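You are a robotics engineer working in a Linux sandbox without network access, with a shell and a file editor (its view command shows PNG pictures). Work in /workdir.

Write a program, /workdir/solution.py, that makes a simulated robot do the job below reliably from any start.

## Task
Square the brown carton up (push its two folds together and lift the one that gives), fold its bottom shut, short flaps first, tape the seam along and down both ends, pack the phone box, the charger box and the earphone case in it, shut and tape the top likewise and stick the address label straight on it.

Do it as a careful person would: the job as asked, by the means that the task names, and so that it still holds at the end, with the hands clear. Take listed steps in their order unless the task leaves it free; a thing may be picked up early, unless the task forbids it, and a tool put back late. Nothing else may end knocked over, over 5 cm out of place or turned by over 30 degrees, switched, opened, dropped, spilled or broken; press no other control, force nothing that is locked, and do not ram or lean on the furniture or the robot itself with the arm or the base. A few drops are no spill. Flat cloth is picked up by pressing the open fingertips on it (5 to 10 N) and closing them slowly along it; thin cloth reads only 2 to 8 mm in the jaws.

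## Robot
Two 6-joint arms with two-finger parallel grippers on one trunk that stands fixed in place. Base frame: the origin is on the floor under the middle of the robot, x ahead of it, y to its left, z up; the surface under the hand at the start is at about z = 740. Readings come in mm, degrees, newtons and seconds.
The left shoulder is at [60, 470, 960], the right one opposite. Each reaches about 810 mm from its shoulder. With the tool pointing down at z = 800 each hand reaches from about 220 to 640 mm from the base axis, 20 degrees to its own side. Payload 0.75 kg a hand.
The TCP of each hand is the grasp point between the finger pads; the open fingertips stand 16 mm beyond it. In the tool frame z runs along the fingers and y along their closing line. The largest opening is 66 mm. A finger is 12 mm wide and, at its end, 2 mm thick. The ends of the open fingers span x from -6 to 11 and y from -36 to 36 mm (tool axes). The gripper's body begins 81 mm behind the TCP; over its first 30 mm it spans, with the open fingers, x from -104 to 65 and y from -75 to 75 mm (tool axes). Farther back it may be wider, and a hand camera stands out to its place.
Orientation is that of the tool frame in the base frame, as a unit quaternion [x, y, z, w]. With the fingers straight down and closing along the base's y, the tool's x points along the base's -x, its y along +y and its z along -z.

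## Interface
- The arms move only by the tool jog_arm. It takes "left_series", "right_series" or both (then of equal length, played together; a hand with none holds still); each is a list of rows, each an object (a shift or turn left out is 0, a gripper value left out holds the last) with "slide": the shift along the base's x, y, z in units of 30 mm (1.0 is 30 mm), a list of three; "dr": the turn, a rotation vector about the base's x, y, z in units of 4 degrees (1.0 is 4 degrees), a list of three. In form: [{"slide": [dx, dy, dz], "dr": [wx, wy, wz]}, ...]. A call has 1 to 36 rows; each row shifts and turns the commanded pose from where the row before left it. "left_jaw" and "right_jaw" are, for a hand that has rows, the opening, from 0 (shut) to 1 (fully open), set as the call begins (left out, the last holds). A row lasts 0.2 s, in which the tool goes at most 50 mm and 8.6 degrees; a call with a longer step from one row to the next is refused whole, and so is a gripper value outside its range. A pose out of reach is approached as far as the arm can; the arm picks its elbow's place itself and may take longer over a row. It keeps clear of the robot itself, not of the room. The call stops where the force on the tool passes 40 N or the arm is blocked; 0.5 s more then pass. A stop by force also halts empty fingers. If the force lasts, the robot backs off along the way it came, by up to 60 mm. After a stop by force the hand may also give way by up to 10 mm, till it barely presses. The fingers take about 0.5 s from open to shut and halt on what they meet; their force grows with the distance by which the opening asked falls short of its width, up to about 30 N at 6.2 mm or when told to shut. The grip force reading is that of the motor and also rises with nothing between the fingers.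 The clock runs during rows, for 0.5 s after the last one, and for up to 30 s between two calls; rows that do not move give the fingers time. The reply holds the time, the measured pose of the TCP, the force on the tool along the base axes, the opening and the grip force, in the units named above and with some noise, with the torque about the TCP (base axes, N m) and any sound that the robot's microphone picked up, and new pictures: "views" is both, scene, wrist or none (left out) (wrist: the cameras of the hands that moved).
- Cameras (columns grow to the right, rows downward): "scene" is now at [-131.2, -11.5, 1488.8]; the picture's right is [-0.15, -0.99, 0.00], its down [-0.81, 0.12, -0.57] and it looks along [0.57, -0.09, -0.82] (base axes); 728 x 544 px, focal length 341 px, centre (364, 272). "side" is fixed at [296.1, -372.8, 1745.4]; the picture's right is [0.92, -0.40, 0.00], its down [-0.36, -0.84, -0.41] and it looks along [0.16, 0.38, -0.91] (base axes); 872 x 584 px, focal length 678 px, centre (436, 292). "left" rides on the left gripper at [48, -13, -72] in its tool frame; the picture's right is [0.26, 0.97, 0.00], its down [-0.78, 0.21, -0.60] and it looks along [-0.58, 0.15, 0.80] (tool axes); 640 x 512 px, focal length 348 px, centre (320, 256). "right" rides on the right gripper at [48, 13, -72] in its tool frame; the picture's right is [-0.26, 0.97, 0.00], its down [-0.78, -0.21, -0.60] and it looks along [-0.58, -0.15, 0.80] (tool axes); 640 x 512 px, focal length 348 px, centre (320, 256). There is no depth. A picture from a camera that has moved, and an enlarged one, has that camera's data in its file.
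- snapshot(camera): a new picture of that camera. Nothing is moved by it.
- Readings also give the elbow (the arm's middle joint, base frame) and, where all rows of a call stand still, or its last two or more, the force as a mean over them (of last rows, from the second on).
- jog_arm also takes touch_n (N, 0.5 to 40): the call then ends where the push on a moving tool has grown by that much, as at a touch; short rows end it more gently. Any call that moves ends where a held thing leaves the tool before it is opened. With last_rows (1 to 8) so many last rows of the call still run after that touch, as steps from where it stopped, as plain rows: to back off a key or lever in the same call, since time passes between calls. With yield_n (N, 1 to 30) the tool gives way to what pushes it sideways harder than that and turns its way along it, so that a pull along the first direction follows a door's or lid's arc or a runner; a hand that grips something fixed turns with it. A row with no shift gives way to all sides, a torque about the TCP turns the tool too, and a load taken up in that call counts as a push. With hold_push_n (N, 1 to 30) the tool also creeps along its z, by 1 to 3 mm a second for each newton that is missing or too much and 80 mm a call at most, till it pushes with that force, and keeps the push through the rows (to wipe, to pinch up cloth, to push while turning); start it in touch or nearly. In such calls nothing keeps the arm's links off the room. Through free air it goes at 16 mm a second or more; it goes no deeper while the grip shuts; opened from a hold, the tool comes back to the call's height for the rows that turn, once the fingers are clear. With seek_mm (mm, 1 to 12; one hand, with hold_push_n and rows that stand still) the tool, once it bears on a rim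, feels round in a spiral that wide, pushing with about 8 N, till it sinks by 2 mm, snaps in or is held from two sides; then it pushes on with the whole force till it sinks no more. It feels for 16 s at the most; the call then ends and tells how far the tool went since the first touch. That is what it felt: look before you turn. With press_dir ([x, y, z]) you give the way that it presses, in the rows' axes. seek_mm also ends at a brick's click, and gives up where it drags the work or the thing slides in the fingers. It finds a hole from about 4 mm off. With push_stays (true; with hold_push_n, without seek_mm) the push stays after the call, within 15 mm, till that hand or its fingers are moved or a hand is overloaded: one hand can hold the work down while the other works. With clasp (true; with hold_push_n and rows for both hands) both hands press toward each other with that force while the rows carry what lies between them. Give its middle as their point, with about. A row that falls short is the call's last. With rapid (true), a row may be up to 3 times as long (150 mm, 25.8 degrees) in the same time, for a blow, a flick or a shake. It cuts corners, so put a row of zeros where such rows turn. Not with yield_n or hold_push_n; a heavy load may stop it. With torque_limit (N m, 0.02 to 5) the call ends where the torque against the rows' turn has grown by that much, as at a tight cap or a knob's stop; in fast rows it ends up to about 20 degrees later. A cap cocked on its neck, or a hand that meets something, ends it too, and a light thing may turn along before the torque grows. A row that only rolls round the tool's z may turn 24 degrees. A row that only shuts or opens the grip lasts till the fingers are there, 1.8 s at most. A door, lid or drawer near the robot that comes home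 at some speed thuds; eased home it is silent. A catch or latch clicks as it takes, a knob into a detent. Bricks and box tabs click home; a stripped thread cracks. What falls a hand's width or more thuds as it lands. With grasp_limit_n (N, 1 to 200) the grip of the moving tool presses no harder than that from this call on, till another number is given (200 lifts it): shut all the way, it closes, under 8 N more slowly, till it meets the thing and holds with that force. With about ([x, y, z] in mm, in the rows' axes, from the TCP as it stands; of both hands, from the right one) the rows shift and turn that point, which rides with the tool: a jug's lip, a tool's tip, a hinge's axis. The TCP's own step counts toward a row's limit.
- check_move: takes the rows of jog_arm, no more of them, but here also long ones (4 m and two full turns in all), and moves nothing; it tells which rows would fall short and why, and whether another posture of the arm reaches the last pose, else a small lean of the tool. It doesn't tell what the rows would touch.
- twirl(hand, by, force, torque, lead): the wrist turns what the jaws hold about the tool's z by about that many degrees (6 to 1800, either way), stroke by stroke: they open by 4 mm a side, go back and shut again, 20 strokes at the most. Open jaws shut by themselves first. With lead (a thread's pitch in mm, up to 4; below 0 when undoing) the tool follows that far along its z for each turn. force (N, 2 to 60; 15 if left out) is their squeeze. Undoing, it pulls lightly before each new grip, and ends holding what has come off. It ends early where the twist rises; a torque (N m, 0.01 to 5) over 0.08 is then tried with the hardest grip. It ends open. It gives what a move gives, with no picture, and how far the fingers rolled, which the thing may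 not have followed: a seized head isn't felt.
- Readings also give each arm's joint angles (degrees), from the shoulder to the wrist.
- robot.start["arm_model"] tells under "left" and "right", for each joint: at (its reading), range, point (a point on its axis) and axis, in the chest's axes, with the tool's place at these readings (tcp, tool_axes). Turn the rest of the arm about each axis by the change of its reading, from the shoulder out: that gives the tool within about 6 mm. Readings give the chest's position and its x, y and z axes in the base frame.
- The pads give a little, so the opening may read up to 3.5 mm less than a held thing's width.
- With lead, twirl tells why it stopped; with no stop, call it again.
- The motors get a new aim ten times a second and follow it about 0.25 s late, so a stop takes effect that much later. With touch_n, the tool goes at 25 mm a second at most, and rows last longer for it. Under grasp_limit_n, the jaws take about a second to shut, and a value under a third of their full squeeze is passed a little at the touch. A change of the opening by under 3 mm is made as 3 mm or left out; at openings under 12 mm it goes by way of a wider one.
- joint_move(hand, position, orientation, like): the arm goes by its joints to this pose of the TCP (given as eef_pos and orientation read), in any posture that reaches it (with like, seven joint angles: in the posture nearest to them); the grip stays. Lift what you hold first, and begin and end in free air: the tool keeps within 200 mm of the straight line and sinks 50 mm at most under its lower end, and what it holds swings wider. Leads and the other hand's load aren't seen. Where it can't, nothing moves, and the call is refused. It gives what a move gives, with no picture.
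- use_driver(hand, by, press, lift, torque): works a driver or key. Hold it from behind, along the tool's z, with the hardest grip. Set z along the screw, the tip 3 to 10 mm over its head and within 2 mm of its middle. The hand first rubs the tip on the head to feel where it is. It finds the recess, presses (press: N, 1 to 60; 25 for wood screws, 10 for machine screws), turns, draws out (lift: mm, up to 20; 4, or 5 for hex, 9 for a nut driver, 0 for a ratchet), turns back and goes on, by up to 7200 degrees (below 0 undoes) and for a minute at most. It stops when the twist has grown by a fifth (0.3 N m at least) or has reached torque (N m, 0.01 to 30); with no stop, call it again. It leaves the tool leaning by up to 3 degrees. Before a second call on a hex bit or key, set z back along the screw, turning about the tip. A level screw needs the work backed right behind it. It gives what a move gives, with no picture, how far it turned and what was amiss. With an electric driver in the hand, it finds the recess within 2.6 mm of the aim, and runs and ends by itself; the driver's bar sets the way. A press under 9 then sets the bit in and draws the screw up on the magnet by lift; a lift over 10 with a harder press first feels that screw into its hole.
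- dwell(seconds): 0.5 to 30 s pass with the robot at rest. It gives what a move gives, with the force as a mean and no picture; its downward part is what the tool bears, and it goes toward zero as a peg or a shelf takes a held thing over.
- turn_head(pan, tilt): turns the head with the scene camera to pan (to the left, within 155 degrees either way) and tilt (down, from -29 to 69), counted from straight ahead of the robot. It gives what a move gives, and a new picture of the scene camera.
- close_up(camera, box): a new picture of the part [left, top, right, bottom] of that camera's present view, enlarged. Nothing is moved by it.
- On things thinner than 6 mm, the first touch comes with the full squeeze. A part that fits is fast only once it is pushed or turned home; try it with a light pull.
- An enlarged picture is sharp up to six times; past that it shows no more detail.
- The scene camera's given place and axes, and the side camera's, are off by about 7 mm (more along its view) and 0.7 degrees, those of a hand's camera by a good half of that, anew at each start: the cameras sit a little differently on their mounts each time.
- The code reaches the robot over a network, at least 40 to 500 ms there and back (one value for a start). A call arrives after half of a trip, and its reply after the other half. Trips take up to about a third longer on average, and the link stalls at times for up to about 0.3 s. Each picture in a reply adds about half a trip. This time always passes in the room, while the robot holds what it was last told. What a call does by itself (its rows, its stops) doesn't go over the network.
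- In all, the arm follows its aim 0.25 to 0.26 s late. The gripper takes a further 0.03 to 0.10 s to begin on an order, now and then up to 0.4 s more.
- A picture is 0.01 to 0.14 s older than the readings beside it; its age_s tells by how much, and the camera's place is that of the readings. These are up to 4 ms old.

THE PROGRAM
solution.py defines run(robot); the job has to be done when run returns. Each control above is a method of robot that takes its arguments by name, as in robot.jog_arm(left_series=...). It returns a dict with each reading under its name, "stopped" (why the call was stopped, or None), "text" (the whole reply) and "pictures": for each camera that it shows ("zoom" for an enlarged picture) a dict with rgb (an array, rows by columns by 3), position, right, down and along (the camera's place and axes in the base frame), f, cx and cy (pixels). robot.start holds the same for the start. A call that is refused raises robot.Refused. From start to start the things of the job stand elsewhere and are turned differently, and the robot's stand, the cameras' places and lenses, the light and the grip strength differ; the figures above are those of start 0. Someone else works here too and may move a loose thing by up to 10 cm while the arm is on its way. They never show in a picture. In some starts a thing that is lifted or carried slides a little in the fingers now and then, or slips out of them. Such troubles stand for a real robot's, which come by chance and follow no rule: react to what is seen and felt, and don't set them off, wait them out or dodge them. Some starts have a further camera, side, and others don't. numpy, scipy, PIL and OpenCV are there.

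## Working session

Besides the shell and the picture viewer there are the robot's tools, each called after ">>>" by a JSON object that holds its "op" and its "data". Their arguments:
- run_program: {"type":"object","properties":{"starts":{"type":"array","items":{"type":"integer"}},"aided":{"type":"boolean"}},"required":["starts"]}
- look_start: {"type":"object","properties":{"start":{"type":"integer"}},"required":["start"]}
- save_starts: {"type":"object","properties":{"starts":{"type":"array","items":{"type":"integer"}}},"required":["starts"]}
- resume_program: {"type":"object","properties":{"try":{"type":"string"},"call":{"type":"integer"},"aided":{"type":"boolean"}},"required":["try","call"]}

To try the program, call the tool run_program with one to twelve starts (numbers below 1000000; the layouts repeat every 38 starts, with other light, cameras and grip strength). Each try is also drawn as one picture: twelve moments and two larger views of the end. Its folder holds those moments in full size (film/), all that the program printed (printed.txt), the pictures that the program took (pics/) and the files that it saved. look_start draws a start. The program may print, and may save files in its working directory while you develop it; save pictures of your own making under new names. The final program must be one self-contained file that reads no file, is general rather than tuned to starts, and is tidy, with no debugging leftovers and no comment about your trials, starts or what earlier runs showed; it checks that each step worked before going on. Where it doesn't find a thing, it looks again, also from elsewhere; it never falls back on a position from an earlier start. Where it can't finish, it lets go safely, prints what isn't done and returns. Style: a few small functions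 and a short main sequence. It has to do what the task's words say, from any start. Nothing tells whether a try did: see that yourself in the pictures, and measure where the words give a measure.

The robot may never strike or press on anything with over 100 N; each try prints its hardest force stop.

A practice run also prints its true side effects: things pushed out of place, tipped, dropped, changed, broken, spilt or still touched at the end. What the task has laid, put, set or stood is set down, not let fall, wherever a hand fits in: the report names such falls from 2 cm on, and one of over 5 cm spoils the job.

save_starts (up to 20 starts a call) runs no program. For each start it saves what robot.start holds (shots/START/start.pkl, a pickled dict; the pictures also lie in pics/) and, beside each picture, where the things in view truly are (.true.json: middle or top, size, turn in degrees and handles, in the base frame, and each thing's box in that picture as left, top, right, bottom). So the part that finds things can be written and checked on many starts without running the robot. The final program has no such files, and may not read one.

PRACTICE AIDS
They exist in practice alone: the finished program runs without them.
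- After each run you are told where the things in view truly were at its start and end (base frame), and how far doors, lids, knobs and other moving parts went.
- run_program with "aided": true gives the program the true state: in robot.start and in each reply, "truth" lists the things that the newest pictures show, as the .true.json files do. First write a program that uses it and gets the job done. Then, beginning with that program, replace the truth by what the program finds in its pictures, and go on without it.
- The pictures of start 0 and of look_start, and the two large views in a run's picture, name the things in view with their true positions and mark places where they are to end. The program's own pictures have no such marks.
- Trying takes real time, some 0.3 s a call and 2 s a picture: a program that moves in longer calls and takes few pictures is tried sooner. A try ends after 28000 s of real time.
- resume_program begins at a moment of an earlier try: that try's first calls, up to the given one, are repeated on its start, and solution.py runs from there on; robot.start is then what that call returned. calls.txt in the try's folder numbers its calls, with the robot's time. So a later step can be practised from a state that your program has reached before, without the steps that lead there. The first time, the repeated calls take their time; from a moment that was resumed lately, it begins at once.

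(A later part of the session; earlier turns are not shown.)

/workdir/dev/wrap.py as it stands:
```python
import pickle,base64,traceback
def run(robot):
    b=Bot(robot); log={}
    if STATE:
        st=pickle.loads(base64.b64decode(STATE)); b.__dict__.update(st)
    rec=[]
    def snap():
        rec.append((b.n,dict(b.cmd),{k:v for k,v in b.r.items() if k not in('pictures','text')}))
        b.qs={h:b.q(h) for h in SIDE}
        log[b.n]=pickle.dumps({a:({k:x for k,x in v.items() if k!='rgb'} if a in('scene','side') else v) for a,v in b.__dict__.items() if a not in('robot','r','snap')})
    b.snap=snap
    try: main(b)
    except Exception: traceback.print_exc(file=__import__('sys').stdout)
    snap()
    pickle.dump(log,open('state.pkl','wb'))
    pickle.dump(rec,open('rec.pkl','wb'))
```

```bash
cd /workdir; cat src/tape.py; cat x/wrap.py; cat x/m1.py; cat lg.sh
```

```text
# ---------------------------------------------------------------- taping

GUN_WEIGHT, ROLLER, LEG = 5.0, 12.0, 52.0
GUN_GRIP, GUN_LEAN = GUN_HANDLE + 48 * X, 41
GUN_BALLS = [(vec(-8, 8, 0), 32), (GUN_HUB, 60)]
END_WALL = LONG / 2 + CARD + ROLLER


def raised_gun(gun, angle):
    """The gun with its handle raised by angle and swung round, its roller still on the table."""
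    R = turn(Z, 0.6 * angle) @ gun.R @ turn(Y, angle)
    return Pose(gun.p + gun.R[:, 0] * -1.4 * angle + Z * (8 * sin(angle) + GUN_HEIGHT * (cos(angle) - 1)), R)


def gun_lift(arm, gun):
    """The fingertips' path from round the handle of the lying gun till it stands steeply.

    Held out flat, the gun would droop in the jaws; this way it turns in them only till the hand's angle suits the stroke.
    """
    def fingertips(angle, roll, lean):
        p, R, _ = raised_gun(gun, angle)
        hand = R @ turn(X, roll) @ frame(X * sin(lean) - Z * cos(lean), y=-Y)
        return Pose(p + R @ (GUN_GRIP - 3 * Z) + hand @ FINGERTIPS.p, hand)

    for roll, lean in product((0, 4, 8, 12), (30, 26, 22, 34)):
        path = [fingertips(angle, roll, min(lean + angle, GUN_LEAN)) for angle in range(0, 71, 10)]
        if all(map(arm.reaches, path)):
            break
    return path


def take_gun(rig):
    """Picks the tape gun up; gives how it lay, and the path along which it was raised."""
    hand = rig.right
    if not rig.scene.gun:
        find(rig, 'tape gun')
    for _ in range(4):
        gun = rig.scene.gun
        rig.swing({hand: hand.raised(shifted(gun_lift(hand, gun)[0], 110 * X), 170)}, jaws={hand: 66})
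        if confirm(rig, hand, 'tape gun', gun.p + gun.R @ GUN_HUB, gun.R[:, 0]):
            gun, (grip, *path) = rig.scene.gun, gun_lift(hand, rig.scene.gun)
            rig.swing({hand: shifted(grip, 30 * Z - 80 * grip.R[:, 2])})
            rig.reach({hand: shifted(grip, -50 * grip.R[:, 2])})
            rig.reach({hand: grip}, speed=15)
            rig.grip(hand, 0); rig.show('gripped',hand)
            if abs(hand.width - 21) < 6:
                rig.scene.gun = None
                rig.move({hand: path}, speed=10)
                hand.hold(shifted(raised_gun(gun, 70), -hand.lag()), GUN_WEIGHT, GUN_BALLS)
                return gun, [grip, *path]
            let_go_of_gun(rig, grip)
        find(rig, 'tape gun', gun.p + gun.R @ GUN_HUB)
    raise Trouble('the tape gun cannot be picked up')


def let_go_of_gun(rig, grip):
    rig.grip(rig.right, 66)
    rig.move({rig.right: [shifted(grip, -70 * grip.R[:, 2]), shifted(grip, 80 * Z - 110 * grip.R[:, 2])]})


def carrying(low, high):
    """The gun's path between standing on the table and hanging beside the carton, on which it stays too steep to droop."""
    sweep = (yaw_of(high.R[:, 2]) - yaw_of(low.R[:, 2])) % 360
    turned = high._replace(R=turn(Z, -sweep) @ high.R)
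    return [Pose(at_height(low.p + (high.p - low.p) * part ** 1.5, ramp(part, 0, low.p[2], 0.1, low.p[2] + 35, 0.7, high.p[2])),
                 turn(Z, sweep * part) @ blend(low, turned, part).R) for part in np.linspace(0, 1, 11)]


def return_gun(rig, gun, path, high):
    hand = rig.right
    rig.move({hand: carrying(shifted(hand.holding_at(path[-1]), 5 * Z), high)[::-1]})
    hand.release()
    rig.move({hand: path[::-1]}, speed=10, rest=2)
    rig.scene.gun = gun
    let_go_of_gun(rig, path[0])


def slipped(gun, values):
    """The held gun's pose after it has turned about the place where it is gripped, and slid."""
    R = gun.R @ rotation(values[:3])
    return Pose(gun.p + gun.R @ (GUN_GRIP + values[3:]) - R @ GUN_GRIP, R)


def match_gun(views, gun):
    """How far the gun has turned and slid from this pose; its roll, which shows best, is matched first."""
    def model(values, eye):
        p, R, _ = slipped(gun, values)
        return placed(gun_shape((eye - p) @ R), p, R)

    def with_roll_in_place(droop):
        values = np.r_[droop * Y, ZERO]
        scores = agreement(views, model, values, 4, slides @ gun.R.T)
        return Match(values + np.r_[ZERO, slides[scores.argmax()]], scores.max())

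    slides = np.array(list(product(steps(16, 4), steps(12, 4), steps(12, 4))))
    guesses = sorted(map(with_roll_in_place, range(-12, 31, 3)), key=lambda guess: -guess.score)
    return max((refine(views, model, guess.values, vec(2, 5, 2, 6, 4, 4)) for guess in guesses[:4]), key=lambda match: match.score)


def sight_gun(rig):
    """Looks how the gun sits in the hand: it droops as it is lifted, and may slide."""
    hand = rig.right
    for _ in range(3):
        views = [look_at(rig, rig.head, hand.pose.p + hand.pose.R @ GUN_HUB, 200), look(rig, rig.left.camera)]
        match = match_gun(views, hand.pose)
        if match.score > SURE['held gun']:
            hand.hold(slipped(hand.pose, match.values), GUN_WEIGHT, GUN_BALLS)
            return
    raise Trouble('the tape gun is not in the hand')


def beside_seam(box):
    """The left hand's shut fingers on the far long flap, clear of the gun."""
    far = cross(box.along, Z)
    toward = unit(far + 0.7 * box.along)
    return Pose(box.top + far * 52 + box.along * 20 + 6 * Z, leaning(toward, 45, x=toward))


class Stroke:
    """The roller's run over a carton: up one end wall, along the seam and down the other."""

    def __init__(self, rig, box, press):
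        self.rig, self.press, self.aside, self.stop = rig, press, 0.0, None
        self.axes = np.c_[box.along, cross(Z, box.along), Z]
        self.origin = box.top + Z * CARD / 2

    def pose(self, along, up, tilt, ahead=0.0, down=0.0):
        """The roller this far along the seam and above the shut flaps, the handle tilted forward, pressing."""
        R = self.axes @ frame(Y, x=-Z * cos(tilt) - X * sin(tilt))
        return Pose(self.origin + self.axes @ vec(along, self.aside, up), R, self.axes @ vec(ahead, 0, -down))

    def place(self):
        """Where the roller is: along the seam, across it and above the flaps."""
        return (self.rig.right.pose.p - self.origin) @ self.axes

    def go(self, *stops):
        """Moves through some stops; tells what was heard."""
        self.rig.heard.clear()
        self.stop = stops[-1]
        self.rig.move({self.rig.right: [self.pose(*stop) for stop in stops]}, speed=10); gsee(self.rig,np.round(stops[-1]),self.rig.scene.box)
        return self.rig.heard

    def roll(self, along):
        """Rolls on along the top; the roller runs where it points, so it is steered back to the seam."""
        self.aside = float(np.clip(self.aside - 0.7 * self.place()[1], -18, 18))
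        self.go((along, ROLLER, ramp(along, -95, -25, -50, 0, 20, 15, 100, 42), 1, self.press))

    def lay(self, *places):
        for along in places:
            self.origin = self.origin + Z * 0.8 * (self.place()[2] - ROLLER)
            self.roll(along)

    def climb(self):
        """Lays the first leg, rolls over the edge and lays half of the seam."""
        press = 0.85 * self.press
        self.go((-150, 15, -24), (-END_WALL - 27, -LEG, -40), (-END_WALL - 15, -LEG, -46))
        self.rig.settle(self.rig.right)
        self.go((-END_WALL, -LEG, -46), (-END_WALL, -LEG, -46, press))
        self.origin = self.origin + self.axes[:, 0] * (self.place()[0] + END_WALL)
        self.go((-END_WALL, -25, -44, press), (-END_WALL, -8, -35, press))
        wall = self.place()[0]
        for up in range(-2, 26, 3):
            self.go((-END_WALL, up, -35, ramp(up, -2, press, 4, 5)))
            if self.place()[0] > wall + 9:
                break
        self.lay(*(along for along in (-95, -70, -45, -15) if along > self.place()[0]))

    def finish(self):
        """Rolls on till the roller drops over the far edge, lays the second leg and cuts the tape."""
        press = 0.85 * self.press
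        self.lay(15, 45, 72, 95)
        for along in range(101, 170, 6):
            self.roll(along)
            if self.place()[2] < ROLLER - 7:
                break
        self.aside = 0.0
        self.go((END_WALL + 5, -4, 48, 0, 1), (END_WALL + 3, -18, 53))
        self.go((END_WALL, -18, 53, -press, 1))
        wall = self.place()[0]
        self.go((wall, -LEG, 53, -press))
        for tilt in range(46, 28, -4):
            if 'snap' in self.go((wall, -LEG, tilt, -press)):
                break

    def leave(self):
        """Takes the roller off the carton and up."""
        if self.stop:
            (along, _, up), tilt = self.place(), self.stop[2]
            out = math.copysign(1, along)
            if up < 0:
                self.go((along + 10 * out, up, tilt), (along + 26 * out, up, 32 * out), (along + 24 * out, 0, 30 * out))
            self.go((along, 42, 0.45 * tilt))


def tape_seam(rig, press):
    """Tapes the seam that the left hand holds shut, and lays the gun back."""
    (left, right), box = rig.arms, rig.scene.box
    stroke = Stroke(rig, box, press)
    gun, path = take_gun(rig)
    beside = stroke.pose(-150, 36, -12)
    try:
        rig.move({right: carrying(right.target, beside)})
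        sight_gun(rig)
        stroke.climb()
        press_on(rig, beside_seam(box), 0)
        stroke.finish()
    finally:
        if right.width > 12:
            stroke.leave()
            rig.move({left: shifted(left.target, 80 * Z)})
            rig.retire(left)
            return_gun(rig, gun, path, beside)


def shows_tape(view, points, across):
    """Whether it is redder just beside all the points than the card is farther out, on both sides."""
    rows = np.array([[point + across * aside for aside in (-13, 13, -36, 36)] for point in points])
    shade = cv2.GaussianBlur(np.log(view.rgb + np.float32(12)) @ np.float32((1.5, -1, 0)), (0, 0), 2)
    shades = cv2.remap(shade, np.float32(view.pixels(rows)), None, cv2.INTER_LINEAR); pr('   tape',(shades[:, :2] - shades[:, 2:]).min(1)*100)
    return (shades[:, :2] - shades[:, 2:]).min() > 0.055


def is_taped(rig):
    """Looks whether tape lies along the shut seam and down both ends."""
    box = find_box(rig, rig.scene.box._replace(flaps=SHUT, taped=True))
    across = cross(Z, box.along)
    seen = [shows_tape(look_at(rig, rig.head, box.top, 150), [box.top + box.along * x for x in steps(100, 13)], across)]
    for arm in rig.arms:
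        end = box.top + box.along * arm.side * (LONG / 2 + CARD)
        rig.swing({arm: arm.camera.aiming(end + unit(box.along * arm.side + arm.homeward(end)) * 170 + 110 * Z, end - 25 * Z)}, jaws={arm: 66})
        seen.append(shows_tape(look(rig, arm.camera), [end - Z * depth for depth in (14, 23, 32)], across))
        rig.retire(arm)
    return all(seen)


def seal(rig, fold):
    """Shuts the upper flaps, which fold gets ready, and tapes them."""
    for press in (9, 11, 12):
        if min(rig.scene.box.flaps[1::2]) < 45:
            fold(rig)
        else:
            push_long_flaps(rig, *rig.arms)
        hold_shut(rig)
        tape_seam(rig, press)
        if is_taped(rig):
            return
        find_box(rig, rig.scene.box._replace(taped=False))
    raise Trouble('the tape does not stick')
np.set_printoptions(precision=1,suppress=True,linewidth=220)
class DevRig(Rig):
    def __init__(s,robot):
        s.T={}; s.n=0; s.log={}; s.rec=[]; s.dev={}; s.gauge=ZERO; s.last=None
        Rig.__init__(s,robot)
    def read(s,r):
        if 'left_width' in r: s.r={k:v for k,v in r.items() if k not in('pictures','truth')}
        for t in r.get('truth') or []: s.T[t['name'].replace('brown carton ','')]=t
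        for l in r['text'].split('\n'):
            if l.startswith('heard'): s.dev.setdefault('news',[]).append(l[7:])
            if l.startswith('heard') and 'rip' not in l or 'out of reach' in l: print('TEXT',s.n,l[:200])
        if r.get('stopped'): print('STOP',s.n,r['stopped'][:110])
        return Rig.read(s,r)
    def snap(s):
        f=io.BytesIO(); Pk(f).dump({a:v for a,v in s.__dict__.items() if a not in('robot','log','rec','last')}); s.log[s.n]=f.getvalue()
    def call(s,c,**k):
        if c!='jog_arm': s.snap()
        s.n+=1; r=Rig.call(s,c,**k)
        s.rec.append((s.n,[(a.goal,a.joints,a.aim,a.force,a.way,a.leads) for a in s.arms]))
        return r
    def play(s,*a,**k):
        s.snap(); Rig.play(s,*a,**k)
    def F(s,a): return vec(*s.r[a.name+'_wrist_force'])
    def show(s,tag='',*arms):
        if 'DRY' not in globals(): pr(' ',s.n,tag,*[x for a in arms or s.arms for x in(a.name[0],a.pose.p,'lag',a.lag(),s.F(a),a.width)])
    def zoom(s,P,h): 
        if 'DRY' not in globals(): look_at(s,s.head,P,h)
class Pk(pickle.Pickler):
    def persistent_id(s,o): return o.shape if isinstance(o,np.ndarray) and o.ndim==3 and o.size>1e5 else None
class Unp(pickle.Unpickler):
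    def persistent_load(s,shape): return np.broadcast_to(np.uint8(0),shape)
    def find_class(s,m,n): return globals()[n] if m.split('.')[0] not in('numpy','builtins','collections','copyreg') else super().find_class(m,n)
def run(robot):
    import types
    sys.modules.setdefault(Arm.__module__,types.ModuleType(Arm.__module__))
    for k,v in list(globals().items()):
        if isinstance(v,type) and v.__module__==Arm.__module__: setattr(sys.modules[Arm.__module__],k,v)
    b=DevRig(robot); DEV[:]=[b]
    if STATE:
        b.__dict__.update(Unp(io.BytesIO(base64.b64decode(STATE))).load())
        b.scene.__dict__.setdefault("packed",set())
    out=sys.stdout
    if 'DRY' not in globals(): sys.stdout=open('log.txt','w',buffering=1)
    try: main(b)
    except Exception as e:
        if 'DRY' in globals(): raise
        print('FAIL',b.n,repr(e)[:120],where(e)); b.show('end')
    sys.stdout=out
    if 'DRY' not in globals():
        b.snap(); pickle.dump(b.log,open('state.pkl','wb')); pickle.dump(b.rec,open('rec.pkl','wb'))
        L=open('log.txt').read().split('\n'); print('\n'.join(L[-30:] if STATE else [l for l in L if l.startswith(('FAIL','STOP','RETRY'))]+L[-3:]))
def where(e): return ' < '.join(f'{f.name}:{f.lineno}' for f in traceback.extract_tb(e.__traceback__)[:0:-1] if f.name not in('<lambda>','play','call','steps_of','main'))
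def main(b): job(b)
#!/bin/bash
# lg.sh run start [from-regex] [to-regex]
f=$(ls -d /workdir/runs/$1_start$2)/log.txt
sed -n "/${3:-.}/,/${4:-NEVER}/p" $f | grep -v "^  [0-9]* \[" | cut -c1-150
```

```bash
cd /workdir; cat x/util.py; ./lg.sh 125 8 | head -120
```

```text
from scipy.optimize import least_squares
import pickle,base64,traceback,sys,io,time
DEV=[]
def tv(x): return np.array(x,float)
def fmt(x):
    if isinstance(x,(np.ndarray,tuple,list)): return '['+' '.join(fmt(v) for v in x)+']'
    return str(round(x)) if isinstance(x,(float,np.floating)) else str(x)
def pr(*a): print(' '.join(map(fmt,a)))
def true_flat(b):
    w=b.T['back wall']; a=level(yaw_of(w['axis'])-90)
    return at_height(tv(w['centre'])+a*75,TABLE),a
def true_box(b):
    c=b.T['brown carton']; f=tv(c['centre']); t=level(c['yaw']); th=b.T['left wall']['now']
    w=cross(Z,t); s=np.sign((tv(b.T['back wall']['centre'])-f)@w)
    m=f+s*w*76.6*sin(th)+t*75*cos(th)
    if t@(b.scene.box.along if b.scene.box else vec(-.3,1,0))<0: t=-t
    return at_height(m,TABLE),t,cross(Z,t)
def true_flaps(b):
    c,t,w=true_box(b); end='bottom' if b.T['left bottom flap']['pivot'][2]>b.T['left top flap']['pivot'][2] else 'top'
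    F=[b.T[f'{h} {end} flap'] for h in('left','right','front','back') if f'{h} {end} flap' in b.T]
    return [max(F,key=lambda f:unit(at_height(tv(f['pivot'])-c,0))@d)['now'] for d in(t,w,-t,-w)]
def flaps(b,tag='',*a):
    if 'DRY' in globals() or not b.T: return
    c,t,w=true_box(b); pr(' ',b.n,tag,true_flaps(b),'th',b.T['left wall']['now'],(c+b.gauge)[:2],yaw_of(t),*a,*[x for a in b.arms if a.pose.p[2]<1000 for x in(a.name[0],np.c_[t,w,Z].T@a.lag(),norm(b.F(a)))])
TN={'label':'address label','tape gun':'blue tape gun'}
def true_thing(T,k):
    t=T[TN.get(k,k)]; L,W,H=t['size']; return Thing(at_height(t['centre'],TABLE),level(t['yaw']+90*(W>L)),SIZES.get(k))
def true_scene(T):
    class B: pass
    B.T=T; lead=T.get('yellow test lead',{'centre':[325,386]})['centre']; s=Scene(); s.edge,s.mat=max(235,lead[0]-90),lead[1]-121
    s.goods={k:true_thing(T,k) for k in STOWAGE}; s.label=true_thing(T,'label'); s.carton=Thing(*true_flat(B),(370,248,12))
    g=T.get('blue tape gun',{'centre':[470,-500,769],'yaw':0}); G=turn(Z,g['yaw']); s.gun=Pose(tv(g['centre'])+G@vec(141.5,-50.5,0),G)
    return s
def true_gun(b,G0):
    t=b.T['blue tape gun']; c=tv(t['centre']); h=tv(t['handles'][0])
    def res(w):
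        G=Rotation.from_rotvec(w).as_matrix()@G0; hz=math.hypot(G[0,0],G[1,0])
        return np.r_[c+G@vec(-93.8,-16.9,0)-h,2*(math.degrees(math.acos(np.clip(G[2,2],-1,1)))-t['tilt']),2*hz*wrap(yaw_of(G[:,0])-t['yaw']),w*10]
    G=Rotation.from_rotvec(least_squares(res,np.zeros(3)).x).as_matrix()@G0
    return Pose(c+G@vec(141.5,-50.5,0)+b.gauge,G)
def gsee(b,tag,box,end=None):
    if 'DRY' in globals() or not b.T: return
    h=b.right; g=true_gun(b,h.pose.R); c,t,w=true_box(b); B=np.c_[t,w,Z]; c=c+b.gauge; c0=b.dev.setdefault(round(box.top[2]),c)
    pr(' ',b.n,tag,'r',B.T@(g.p-at_height(c,box.top[2]+2)),'al',yaw_of((-g.R[2,0],-g.R[:,0]@t)),'lag',B.T@h.lag(),'box',(B.T@(c-c0))[:2],' '.join(b.dev.pop('news',[])))
def fsee(b,tag):
    if 'DRY' in globals() or not b.T: return
    c=b.T['brown carton']; pr(' ',b.n,tag,tv(c['centre']),c['yaw'],c['tilt'],*[x for a in b.arms for x in (a.name[0],a.lag(),b.F(a),a.width)])
def psee(b,tag,name,box,arm):
    if 'DRY' in globals() or not b.T: return
    g=b.T[name]; c,t,w=true_box(b); B=np.c_[t,-w,Z]
    pr(' ',b.n,tag,name[:5],B.T@(tv(g['centre'])-c+TABLE*Z),'tilt',g['tilt'],'box',(B.T@(c+b.gauge-box.top))[:2],true_flaps(b),'lag',B.T@arm.lag(),arm.width)
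def lsee(b,tag):
    if 'DRY' in globals() or not b.T: return
    t=b.T['address label']; L=b.left; c,a,w=true_box(b); B=np.c_[a,w,Z]
    pr(' ',b.n,tag,B.T@(tv(t['centre'])-c+TABLE*Z),'yaw',wrap(t['yaw']+90-yaw_of(a),180),'tilt',t['tilt'],t['foot_top_z'],'lag',L.lag(),L.width,*b.dev.pop('news',[]))
def packed(v):
    s=v.shot; return dict(s.picture,rgb=cv2.imencode('.png',v.rgb)[1],cam=s.camera.name,joints=s.joints,width=s.width,limbs=s.limbs)
def keep(b,tag,views,**k):
    if 'DRY' not in globals(): pickle.dump(dict(k,views=[packed(v) for v in views],T=dict(b.T),gauge=b.gauge,errors={c.name:c.errors for c in(b.head,b.left.camera,b.right.camera)}),open(f'v{b.n:03d}_{tag}.pkl','wb'))
def hook(f):
    name=f.__name__[1:]; old=globals()[name]; globals()[name]=lambda *a,**k:f(old,*a,**k)
if 'DRY' not in globals():
    @hook
    def _refine(old,views,*a,**k):
        m=old(views,*a,**k); b=DEV[0]
        if b.last is None or b.last[0] is not views or m.score>b.last[1].score or len(m.values)==8: b.last=views,m
        return m
    @hook
    def _match_gun(old,views,gun):
        m=old(views,gun); b=DEV[0]; e=[]
        if b.T:
            f=slipped(gun,m.values); g=true_gun(b,f.R); c,t,_=true_box(b); R=turn(Z,wrap(yaw_of(b.scene.box.along)-yaw_of(t))); g=Pose(at_height(b.scene.box.top,TABLE)+R@(g.p-b.gauge-c),R@g.R); e=['e',g.R.T@(f.p-g.p)]
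            keep(b,'gun',views,args=(gun,g,0))
        pr(b.n,'gun',m.values,m.score*100,*e); return m
    def thing_err(b,k):
        s=b.scene; t=s.label if k=='label' else s.goods.get(k) or Thing(s.gun.p-s.gun.R@vec(141.5,-50.5,0),s.gun.R[:,0],0)
        if TN.get(k,k) not in b.T: return ''
        g=true_thing(b.T,k); e=at_height(t.centre-g.centre,0)
        if k=='phone box' and not b.gauge.any(): b.gauge=e; pr('gauge',e)
        return np.r_[(e-b.gauge)[:2],wrap(yaw_of(t.along)-yaw_of(g.along),180)]
    @hook
    def _find(old,b,k,near=None):
        try: old(b,k,near)
        except Trouble: keep(b,k[:4],b.last[0]); raise
        e=thing_err(b,k); vs,m=b.last
        if len(e) and abs(e).max()>4 or len(vs)>1 or m.score<SURE[k]+.06: pr(b.n,'find',k,e,m.score*100,len(vs)); keep(b,k[:4],vs)
    @hook
    def _confirm(old,b,arm,k,*a):
        r=old(b,arm,k,*a); pr(b.n,'confirm',k[:4],arm.name[0],r,thing_err(b,k),b.last[1].score*100); keep(b,'c'+k[:4],b.last[0],args=a); return r
    @hook
    def _shows_tape(old,view,*a): keep(DEV[0],'tape',[view],args=a); return old(view,*a)
    @hook
    def _find_flat(old,b):
        f=old(b); pr(b.n,'flat',f.centre[:2],yaw_of(f.along),b.last[1].score*100,*(['e',(f.centre-true_flat(b)[0]-b.gauge)[:2],wrap(yaw_of(f.along)-yaw_of(true_flat(b)[1]))] if b.T else [])); return f
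    @hook
    def _find_tube(old,b,flat):
        try: r=old(b,flat)
        finally: keep(b,'tube',b.last[0],args=(flat,))
        c=b.T.get('brown carton'); pr(b.n,'tube',r[0][:2],yaw_of(r[1]),r[2],b.last[1].score*100,*(['true',b.T['left wall']['now']] if c else [])); return r
    @hook
    def _match_box(old,views,box,*a,**k):
        m=old(views,box,*a,**k); b=DEV[0]; v=m.values; keep(b,'box',views,args=(box,*a)); e=[]
        if b.T: c,t,w=true_box(b); e=['e',(v[:2]-(c+b.gauge)[:2]),wrap(v[2]-yaw_of(t)),'th',b.T['left wall']['now'],v[4:]-true_flaps(b)]
        pr(b.n,'box',v[:2],v[2],v[3],v[4:],m.score*100,*e); return m
def steps_of(b,*fs):
    for f in fs:
        if 'DRY' not in globals(): print(f'== {b.n} {f.__name__} {b.r["time"]:.0f}s')
        f(b)
def dev_trouble(b,e):
    if 'DRY' in globals(): raise e
    print('RETRY',b.n,str(e)[:60],where(e)); b.show('at')
def job(b,first=0,last=99):
    for name,step in list(STEPS.items())[first:last]:
        if 'DRY' not in globals(): print(f'== {b.n} {name} {b.r["time"]:.0f}s')
        if not attempt(b,step): print('FAIL',b.n,name); return
== 0 calibrate the arms 0s
== 49 find the things 90s
gauge [1 0 0]
57 flat [520 -294] 97 39 e [0 -1] 0
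== 57 square the carton up 107s
59 confirm char l True [0 -1 0] 59
64 confirm char l False [-57 35 -2] 8
69 confirm char l True [0 -1 0] 57
74 confirm char l True [0 -1 0] 56
89 confirm earp l True [1 -1 2] 45
91 confirm earp l True [0 -1 2] 38
112 confirm phon l True [1 0 0] 62
116 confirm phon l True [0 0 0] 50
144 flat [412 -223] 79 36 e [-1 -1] 0
152 flat [409 -222] 79 37 e [-1 -1] 0
162 flat [408 -222] 79 38 e [0 -1] 0
172 flat [406 -222] 79 37 e [-1 -1] 0
182 flat [406 -222] 80 38 e [0 0] 0
192 flat [404 -221] 79 37 e [-1 -1] 0
201 flat [403 -221] 79 37 e [0 -1] 0
Trouble: the flat carton does not slide
RETRY 201 the flat carton does not slide line_flat_up:1162 < square_up:1169
  201 at l [273 520 1061] lag [7 0 -1] [6 1 3] 0 r [274 -521 1066] lag [6 1 -6] [0 0 -4] 0
205 flat [403 -221] 79 38 e [0 -1] 0
215 flat [401 -220] 79 39 e [0 0] 0
225 flat [400 -217] 78 38 e [-1 -1] 0
233 flat [397 -218] 79 38 e [0 -1] 0
242 flat [396 -218] 80 37 e [-1 -1] 0
251 flat [396 -217] 80 38 e [0 -1] 0
261 flat [395 -217] 80 37 e [1 -1] 0
271 flat [393 -216] 80 39 e [0 -1] 0
Trouble: the flat carton does not slide
RETRY 271 the flat carton does not slide line_flat_up:1162 < square_up:1169
  271 at l [281 520 1061] lag [-1 0 -1] [7 0 3] 0 r [274 -517 1067] lag [6 -3 -7] [4 1 -3] 0
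275 flat [393 -216] 80 39 e [0 -1] 0
285 flat [392 -216] 80 38 e [0 -1] 0
295 flat [392 -216] 81 37 e [1 -1] 0
305 flat [391 -215] 81 37 e [-1 -1] 0
315 flat [379 -192] 90 38 e [1 0] 0
340 tube [382 -124] 91 85 37 true 85
357 box [389 -121] 137 -10 [-1 -6 1 -2] 40 e [1 -2] 0 th 80 [-1 -1 1 -2]
== 357 shut and tape its bottom 848s
  361 bent [55 -9 0 0] th 82 [374 -110] 137 3 r [0 0 -2] 5
366 box [371 -106] 137 -8 [26 -6 0 -2] 39 e [-1 0] 0 th 82 [-1 2 0 -2]
  373 bent [27 -8 56 -5] th 84 [374 -103] 135 2 r [-5 2 -3] 9
378 box [382 -108] 133 -5 [26 -6 27 -2] 42 e [-1 0] 0 th 85 [-1 2 0 0]
  384 level [96 -8 91 -2] th 88 [383 -110] 134 l [0 0 4] 18 r [1 2 1] 7
  390 deep [146 -8 150 -2] th 87 [384 -109] 135 l [4 2 -17] 13 r [-1 1 -4] 11
394 box [383 -109] 135 -3 [99 -6 97 -2] 40 e [0 -1] 0 th 87 [1 2 0 -1]
  401 bent [89 -8 92 44] th 87 [373 -108] 136 3 l [1 1 -8] 8
406 box [376 -105] 138 -3 [90 -6 91 18] 38 e [-1 0] 0 th 87 [1 2 -1 -2]
  412 bent [89 47 92 20] th 88 [372 -107] 136 3 l [1 -2 -3] 4
417 box [368 -110] 136 -2 [90 21 91 18] 43 e [0 -2] 0 th 88 [1 0 -1 -2]
  422 before [89 22 92 20] th 88 [368 -108] 136 l [3 1 -5] 6 r [0 0 -1] 9
  423 42 [89 38 92 37] th 87 [375 -105] 135 l [6 17 1] 15 r [1 0 2] 12
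  424 66 [89 64 92 64] th 87 [381 -103] 134 l [8 27 1] 10 r [3 -1 2] 14
  425 90 [90 90 92 90] th 87 [380 -104] 134 l [2 3 -2] 14 r [1 0 -2] 14
427 box [380 -105] 133 -2 [96 89 92 91] 49 e [0 -1] -1 th 87 [6 -1 0 0]
  432 across [90 90 92 90] th 87 [378 -106] 134 l [1 1 -1] 23 r [1 -1 -2] 13
435 box [377 -106] 134 -3 [89 89 86 91] 45 e [-1 -1] 0 th 87 [-2 -1 -5 0]
438 confirm tape r True [-1 0 0] 45
  448 gripped r [452 -600 753] lag [-1 0 0] [4 -3 0] 22
453 gun [0 -1 0 -1 0 2] 32 e [1 1 0]
TEXT 485 heard: snap
497 box [379 -103] 134 -3 [90 90 89 92] 43 e [0 -1] 0 th 88 [-1 0 -2 1]
   tape [22 21 21 22 21 20 20 19 19 17 18 17 15 15 14 13 14]
   tape [19 21 21]
   tape [21 22 22]
== 504 turn it over 1212s
  509 near l [358 27 854] lag [-1 -1 0] [-5 5 3] 44 r [402 -232 856] lag [-1 0 -2] [8 1 -6] 44
  510 clasp [439 -53 864] 133 90 l [-1 -1 0] [-7 16 2] 44 r [-3 3 0] [-3 -9 4] 44
  512 low [308 -74 812] 66 92 l [-2 -1 -3] [-2 9 4] 44 r [2 0 -1] [1 -7 3] 45
  513 down [309 -74 790] 65 90 l [-3 0 -5] [-8 16 9] 44 r [2 0 -2] [-5 -9 7] 45
  514 free [310 -74 790] 65 90 l [1 1 -4] [1 -2 -6] 44 r [2 3 1] [1 0 -6] 44
516 box [382 -105] 65 2 [-2 2 1 1] 37 e [1 -2] 0 th 87 [-2 1 1 1]
== 516 spread its top flaps 1251s
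  523 drawn [0 0 1 0] th 87 [374 -87] 136 r [1 0 -1] 8
  531 drawn [0 0 1 1] th 87 [375 -88] 137 l [1 2 0] 10 r [3 1 -1] 4
  532 bent [0 -60 1 -59] th 87 [375 -85] 136 l [0 1 -2] 12 r [-1 3 -1] 5
537 box [373 -87] 136 2 [2 -30 1 -31] 52 e [0 0] 0 th 87 [2 0 0 -1]
== 537 pack the goods 1299s
540 confirm phon l True [0 -1 0] 56
544 confirm phon l True [0 -1 0] 47
  552 0 phone [-15 11 879] tilt 4 box [0 0] [0 -30 1 -30] lag [0 -1 0] 57
  553 in phone [-25 31 771] tilt 15 box [0 0] [0 -30 1 -30] lag [-1 2 0] 57
  555 out phone [-26 31 764] tilt 0 box [2 3] [0 -30 1 -30] lag [0 -2 2] 66
557 box [374 -84] 135 2 [0 -30 1 -31] 50 e [1 -1] -1 th 87 [-1 0 0 -1]
558 find charger box [0 0 0] 37 1
560 confirm char l True [0 0 0] 57
563 confirm char l True [0 0 0] 52
  576 0 charg [8 9 877] tilt 5 box [-18 -21] [0 -30 1 -29] lag [0 -1 0] 51
  577 in charg [1 -26 800] tilt 8 box [-18 -21] [0 -30 1 -29] lag [10 10 -29] 51
  579 out charg [7 -55 771] tilt 90 box [-13 -19] [0 -30 1 -29] lag [3 -2 1] 58
581 box [375 -108] 145 3 [2 -31 1 -30] 42 e [0 -1] 0 th 87 [1 0 0 -1]
584 confirm earp l True [-1 -1 0] 42
588 confirm earp l True [0 -1 -2] 38
  602 0 earph [-17 6 873] tilt 4 box [0 1] [0 -30 1 -29] lag [2 2 -2] 45
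  603 in earph [-6 26 799] tilt 13 box [0 1] [0 -30 1 -29] lag [1 3 -4] 45
  605 out earph [-7 27 793] tilt 0 box [0 1] [0 -30 1 -29] lag [0 4 1] 54
607 box [375 -108] 145 3 [2 -31 1 -31] 42 e [0 -1] 0 th 87 [2 0 0 -1]
== 607 shut and tape its top 1437s
  614 bent [56 -30 1 -29] th 87 [375 -107] 139 2 r [-3 -2 -2] 8
619 box [374 -105] 139 2 [26 -31 1 -31] 48 e [0 -1] 0 th 87 [0 0 0 -1]
  625 bent [27 -30 55 -29] th 87 [374 -105] 137 3 r [0 2 -2] 9
630 box [374 -107] 137 2 [26 -31 26 -31] 46 e [-1 0] 0 th 87 [-1 0 0 -1]
  636 level [101 -30 91 -29] th 87 [375 -107] 137 l [-3 3 6] 16 r [5 -3 2] 7
  642 deep [118 -30 133 -29] th 87 [375 -107] 137 l [14 0 -19] 15 r [-1 -1 4] 8
646 box [374 -106] 137 2 [95 -31 80 -31] 49 e [0 -1] 0 th 87 [1 0 0 -1]
  652 held [94 -30 93 -29] th 87 [374 -106] 137 r [1 3 -2] 5
  658 bent [94 -30 96 46] th 87 [374 -108] 138 3 l [2 -1 -3] 13 r [0 2 0] 6
663 box [373 -108] 138 3 [94 -31 97 13] 42 e [0 0] 0 th 87 [0 0 0 -2]
  668 before [94 -30 98 15] th 87 [373 -108] 138 l [-1 0 3] 7 r [-1 2 2] 3
  669 42 [94 -30 97 28] th 87 [358 -132] 150 l [-4 -13 -2] 11 r [-1 1 2] 2
  670 66 [94 -30 97 46] th 87 [358 -132] 150 l [1 -3 -6] 12 r [-1 1 2] 3
  671 90 [94 -30 97 83] th 87 [358 -132] 150 l [1 -2 -6] 13 r [-1 2 2] 2
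676 box [358 -133] 150 3 [94 -30 86 71] 45 e [0 -1] 0 th 87 [0 0 -2 -3]
  681 before [94 -30 88 74] th 87 [358 -132] 150 l [8 12 -6] 21 r [0 0 2] 9
  682 6 [94 6 88 74] th 87 [358 -132] 150 l [8 12 -6] 21 r [-1 0 1] 10
  683 54 [94 55 89 75] th 87 [359 -132] 150 l [8 12 -6] 21 r [0 -9 6] 14
  684 90 [94 90 90 75] th 87 [358 -132] 150 l [8 12 -6] 19 r [1 0 -2] 12
```

```bash
cd /workdir; ./lg.sh 125 35 | head -90; ls runs/125_start8 runs/125_start8/film; cat z.sh; cat x/load.py; cat v/base.py
```

```text
== 0 calibrate the arms 0s
== 49 find the things 99s
gauge [3 2 0]
57 flat [539 -249] 110 41 e [1 1] 1
== 57 square the carton up 112s
59 confirm phon l True [0 0 1] 51
64 confirm phon l True [0 1 1] 45
79 confirm char l True [0 2 1] 46
84 confirm char l True [0 2 0] 40
92 confirm char l True [0 2 0] 48
94 confirm char l True [0 3 0] 38
104 confirm char l True [0 2 0] 46
109 confirm char l True [0 2 0] 38
119 confirm char l True [0 2 0] 50
122 confirm char l True [0 3 0] 39
132 confirm char l True [0 2 1] 48
134 confirm char l True [0 2 0] 45
141 confirm char l True [0 2 0] 49
143 confirm char l True [0 2 0] 41
150 confirm char l True [0 2 1] 49
152 confirm char l True [0 3 0] 41
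170 flat [461 -221] 100 39 e [1 1] 1
180 flat [379 -191] 91 40 e [2 0] 0
182 confirm char l True [0 2 1] 45
187 confirm char l True [0 2 0] 41
197 confirm char l True [0 2 1] 50
200 confirm char l True [0 3 0] 39
208 confirm char l True [0 2 0] 49
213 confirm char l True [0 3 0] 41
222 confirm char l True [0 2 0] 48
225 confirm char l True [0 3 0] 40
232 confirm char l True [0 2 1] 47
236 confirm char l True [0 2 0] 41
243 confirm char l True [0 2 0] 46
245 confirm char l True [0 3 0] 38
253 confirm char l True [0 2 0] 45
258 confirm char l True [0 3 0] 44
266 confirm char l True [0 2 0] 46
268 confirm char l True [0 3 0] 42
298 tube [394 -120] 89 92 39 true 92
315 box [372 -103] 137 0 [0 -6 0 1] 41 e [1 0] 0 th 90 [0 -1 -1 1]
== 315 shut and tape its bottom 762s
  320 bent [56 -4 0 0] th 89 [376 -109] 138 2 r [1 0 -2] 5
325 box [377 -105] 138 -1 [29 -6 1 1] 38 e [2 -1] 1 th 90 [2 -1 1 1]
  329 bent [27 -4 56 0] th 89 [371 -105] 136 2 r [3 -1 -1] 3
334 box [375 -108] 138 -2 [29 -5 26 1] 38 e [0 0] 0 th 88 [2 -1 -1 1]
  338 level [94 -4 92 0] th 89 [372 -106] 139 l [-1 -1 3] 15 r [5 -1 1] 8
  344 deep [139 -4 151 2] th 88 [373 -105] 139 l [2 -1 -16] 16 r [-2 2 -8] 14
348 box [374 -106] 139 -2 [86 -5 93 -2] 42 e [1 0] 0 th 88 [1 -1 1 -2]
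  354 level [98 -4 98 0] th 88 [373 -105] 139 l [-4 -1 5] 12 r [0 -2 7] 5
  360 deep [158 -4 151 -1] th 85 [372 -100] 139 l [4 4 -8] 5 r [-6 3 -6] 13
364 box [373 -103] 138 -3 [103 -6 101 -1] 39 e [2 -1] 1 th 87 [1 -1 -1 1]
  370 bent [98 -4 97 45] th 87 [373 -105] 137 3 l [1 1 -6] 11
375 box [375 -104] 138 -2 [97 -6 93 21] 39 e [2 -1] 1 th 88 [1 -1 0 1]
  380 bent [96 47 92 21] th 88 [373 -103] 136 3 l [1 0 -3] 4
385 box [372 -105] 137 -3 [97 21 93 22] 41 e [1 -1] 1 th 88 [1 -1 0 1]
  390 before [96 22 92 21] th 88 [370 -104] 136 l [0 0 -3] 7 r [-1 0 1] 3
  391 42 [96 39 92 35] th 87 [377 -101] 134 l [3 18 5] 13 r [-1 0 1] 13
  392 66 [96 66 92 66] th 87 [381 -99] 132 l [4 28 6] 11 r [1 -1 1] 14
  393 90 [96 90 92 90] th 87 [381 -100] 132 l [1 -1 -1] 13 r [-1 2 -3] 13
395 box [382 -100] 133 -3 [87 89 98 91] 51 e [1 0] 1 th 87 [-9 -1 6 1]
  403 across [96 90 92 90] th 87 [378 -102] 132 l [1 6 -1] 25 r [0 3 -4] 12
406 box [379 -102] 133 -3 [86 90 94 91] 45 e [2 0] 1 th 87 [-11 -1 2 1]
408 confirm tape r True [4 1 1] 45
  416 gripped r [502 -564 751] lag [-2 0 0] [-6 1 3] 22
421 gun [-1 0 0 3 0 5] 36 e [1 0 1]
TEXT 454 heard: snap
465 box [380 -97] 133 -2 [88 91 96 92] 47 e [2 -1] 0 th 88 [-8 1 4 2]
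   tape [21 20 20 19 19 19 18 17 16 14 14 14 12 13 11 10 10]
   tape [18 19 19]
   tape [21 22 23]
== 472 turn it over 1197s
  476 near l [358 31 854] lag [1 1 0] [4 -3 -7] 44 r [402 -225 854] lag [-1 -1 0] [8 1 -6] 44
  477 clasp [439 -51 864] 132 90 l [-2 -1 0] [-5 12 2] 44 r [-6 4 0] [-2 -10 3] 45
  479 low [307 -69 812] 64 91 l [-4 1 -4] [-3 9 3] 44 r [-1 1 -1] [-3 -8 2] 45
  480 down [307 -68 790] 65 90 l [-4 0 -5] [-6 14 8] 45 r [-2 0 -3] [-6 -9 6] 45
  481 free [306 -68 790] 64 90 l [-3 0 -4] [5 -3 -5] 44 r [2 2 2] [0 1 -6] 44
483 box [381 -98] 64 3 [1 2 -1 2] 39 e [2 -1] 0 th 87 [1 1 -1 1]
== 483 spread its top flaps 1237s
  492 drawn [0 0 0 1] th 87 [375 -86] 137 r [1 2 -2] 17
  498 drawn [0 0 0 -1] th 87 [375 -87] 137 l [-1 1 0] 8 r [1 1 -2] 15
  499 bent [0 -63 0 -59] th 87 [374 -88] 136 l [1 -1 -2] 9 r [0 0 -1] 10
504 box [376 -86] 136 3 [0 -32 1 -30] 47 e [1 0] 0 th 87 [0 -1 1 0]
== 504 pack the goods 1289s
507 confirm phon l True [-2 0 0] 44
512 confirm phon l True [-2 0 1] 38
  521 0 phone [-18 11 875] tilt 4 box [1 -1] [0 -32 0 -30] lag [1 1 0] 57
  522 in phone [-27 35 771] tilt 14 box [1 -1] [0 -32 0 -30] lag [-2 1 -3] 57
  524 out phone [-27 32 764] tilt 0 box [2 3] [0 -32 0 -30] lag [-1 2 -1] 66
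526 box [378 -83] 136 3 [2 -32 1 -31] 46 e [2 0] 1 th 87 [2 -1 1 0]
runs/125_start8:
calls.txt
film
film.png
log.txt
pics
printed.txt
rec.pkl
solution.py
state.pkl
v059_cchar.pkl
v064_cchar.pkl
v069_cchar.pkl
v074_cchar.pkl
v089_cearp.pkl
v091_cearp.pkl
v112_cphon.pkl
v116_cphon.pkl
v340_tube.pkl
v357_box.pkl
v366_box.pkl
v378_box.pkl
v394_box.pkl
v406_box.pkl
v417_box.pkl
v427_box.pkl
v435_box.pkl
v438_ctape.pkl
v453_gun.pkl
v497_box.pkl
v498_tape.pkl
v500_tape.pkl
v503_tape.pkl
v516_box.pkl
v537_box.pkl
v540_cphon.pkl
v544_cphon.pkl
v557_box.pkl
v558_char.pkl
v560_cchar.pkl
v563_cchar.pkl
v581_box.pkl
v584_cearp.pkl
v588_cearp.pkl
v607_box.pkl
v619_box.pkl
v630_box.pkl
v646_box.pkl
v663_box.pkl
v676_box.pkl
v686_box.pkl
v696_box.pkl
v699_ctape.pkl
v714_gun.pkl
v765_box.pkl
v766_tape.pkl
v768_tape.pkl
v771_tape.pkl
v776_clabe.pkl
v830_box.pkl

runs/125_start8/film:
00_0s.png
01_57s.png
02_107s.png
03_174s.png
04_285s.png
05_459s.png
06_638s.png
07_907s.png
08_1129s.png
09_1397s.png
10_1644s.png
11_1933s.png
#!/bin/bash
# z.sh cols scale [regex] [lastN]: montage of the last run's pictures
cd /workdir; d=${RUN:-$(ls -d runs/* | tail -1)}; rm -f tmp/a.png
f=$(ls $d/pics/*.png 2>/dev/null | grep -E "${3:-zoom}" | grep -v /000_ | tail -n ${4:-100})
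[ -z "$f" ] && f=$(ls $d/film/*.png | tail -n 3)
python3 mont.py tmp/a.png $1 $2 $f
import sys,pickle,io,glob,types,numpy as np
G={'__name__':'sol','DRY':1}
exec(''.join(open(f'/workdir/src/{n}.py').read()+'\n' for n in open('/workdir/src/ORDER').read().split())+open('/workdir/x/util.py').read()+'STATE=""\n'+open('/workdir/x/wrap.py').read(),G)
globals().update({k:v for k,v in G.items() if k!='__name__'})
def rec(run,s="*"): return Unp(open(glob.glob(f"/workdir/runs/{run:03d}_start{s}")[0]+"/rec.pkl","rb")).load()
sys.modules['<run_path>']=types.ModuleType('<run_path>')
def states(run,s="*"):
    log=pickle.load(open(glob.glob(f"/workdir/runs/{run:03d}_start{s}")[0]+"/state.pkl","rb"))
    return {n:Unp(io.BytesIO(v)).load() for n,v in log.items()}
def jac(a,q):
    t0=a.tcp(q); J=[]
    for i in range(6):
        t=a.tcp(q+0.01*np.eye(6)[i]); J.append(np.r_[(t.p-t0.p)/1000,np.radians(turn_between(t0.R,t.R))]/np.radians(0.01))
    return np.array(J)
exec(open('/workdir/x/load.py').read())
import json,time
np.set_printoptions(precision=2)
class Body:
    def __init__(s,errors=None):
        s.left,s.right=s.arms=Arm('left'),Arm('right'); s.head=Camera('scene'); s.cams={c.name:c for c in(s.head,s.left.camera,s.right.camera)}
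        for a in s.arms: a.joints=a.goal=np.zeros(6); a.width=66
        for k,e in (errors or {}).items():
            s.cams[k].errors=e
            if s.cams[k].arm: s.cams[k].arm.offsets=e[6:]
    def view(s,p): return View(Shot(s.cams[p['cam']],dict(p,rgb=cv2.imdecode(p['rgb'],1) if p['rgb'].ndim<3 else p['rgb']),p['joints'],p['width'],p.get('limbs',[])))
def unp(f): return Unp(open(f,'rb')).load()
def tile(ims,cols,name='a',scale=1):
    h=max(i.shape[0] for i in ims); w=max(i.shape[1] for i in ims); M=np.zeros((h*-(-len(ims)//cols),w*cols,3),np.uint8)
    for k,i in enumerate(ims): M[k//cols*h:][:i.shape[0],k%cols*w:][:,:i.shape[1]]=i if i.ndim==3 else i[...,None]
    cv2.imwrite(f'/workdir/tmp/{name}.png',cv2.resize(M[...,::-1],None,fx=scale,fy=scale,interpolation=cv2.INTER_AREA))
def draw(v,shapes,gamma=.7,crop=None,size=None):
    im=(255*(v.rgb/255.)**gamma).astype(np.uint8); k=1; o=np.zeros(2)
    if crop is not None:
        c=v.pixels(crop[0]); h=crop[1]*v.f/norm(crop[0]-v.p); k=size/2/h; o=size/2-k*c
        im=cv2.warpAffine(im,np.c_[np.eye(2)*k,o],(size,size),flags=cv2.INTER_CUBIC)
    for sh,col in zip(shapes,[(255,0,0),(0,255,255),(255,0,255),(0,255,0),(255,255,0),(0,0,255)]*3):
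        if not isinstance(sh,Shape): sh=sh[0](sh[1],v.p)
        for u in v.pixels(sh.points[in_sight(v,sh)])*k+o:
            if abs(u).max()<3000: cv2.circle(im,tuple((u*16).round().astype(int)),16,col,-1,cv2.LINE_AA,4)
    return im
def survey_of(run,s):
    d=unp(f'/workdir/runs/{run}_start{s}/cal.pkl'); b=Body(d['errors']); return b,[b.view(p) for p in d['survey']],d['T']

def kept(run,s,pat):
    for f in sorted(glob.glob(f'/workdir/runs/{run}_start{s}/v{pat}.pkl')):
        d=unp(f); b=Body(d['errors']); b.T=d['T']; b.gauge=d['gauge']; b.args=d.get('args'); b.scene=Scene(); b.name=f.split('/')[-2][:3]+'_'+f.split('start')[-1][:-4]; yield b,[b.view(p) for p in d['views']]
```

```bash
cd /workdir; sed -n '134,153p' runs/125_start8/calls.txt | cut -c1-200; python3 mont.py tmp/a.png 2 1 runs/125_start8/film/04_285s.png runs/125_start8/film/05_459s.png; cat mont.py
```

```text
134 264.0 s close_up
135 270.6 s jog_arm
136 272.1 s jog_arm
137 273.0 s jog_arm
138 273.9 s jog_arm
139 274.7 s jog_arm
140 275.8 s jog_arm
141 279.6 s jog_arm
142 281.4 s jog_arm
143 285.1 s jog_arm
144 285.3 s close_up
145 294.7 s jog_arm
146 296.2 s jog_arm
147 297.1 s jog_arm
148 298.2 s jog_arm
149 301.0 s jog_arm
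150 302.9 s jog_arm
151 307.4 s jog_arm
152 307.6 s close_up
153 317.2 s jog_arm
import sys
from PIL import Image, ImageDraw
def mont(files,out,cols=3,scale=1.0,crop=None,labels=None):
    ims=[Image.open(f).convert('RGB') for f in files]
    if crop: ims=[i.crop(crop) for i in ims]
    w=int(max(i.width for i in ims)*scale);h=int(max(i.height for i in ims)*scale)
    rows=(len(ims)+cols-1)//cols
    M=Image.new('RGB',(w*cols,h*rows))
    for k,i in enumerate(ims):
        i=i.resize((int(i.width*scale),int(i.height*scale)),Image.LANCZOS)
        d=ImageDraw.Draw(i); t=labels[k] if labels else '/'.join(files[k].split('/')[-3:])
        d.rectangle([0,0,6*len(t)+4,12],fill=(0,0,0)); d.text((2,0),t,fill=(255,255,0))
        M.paste(i,((k%cols)*w,(k//cols)*h))
    M.save(out)
if __name__=='__main__':
    out=sys.argv[1];cols=int(sys.argv[2]);scale=float(sys.argv[3])
    mont(sys.argv[4:],out,cols,scale)
```

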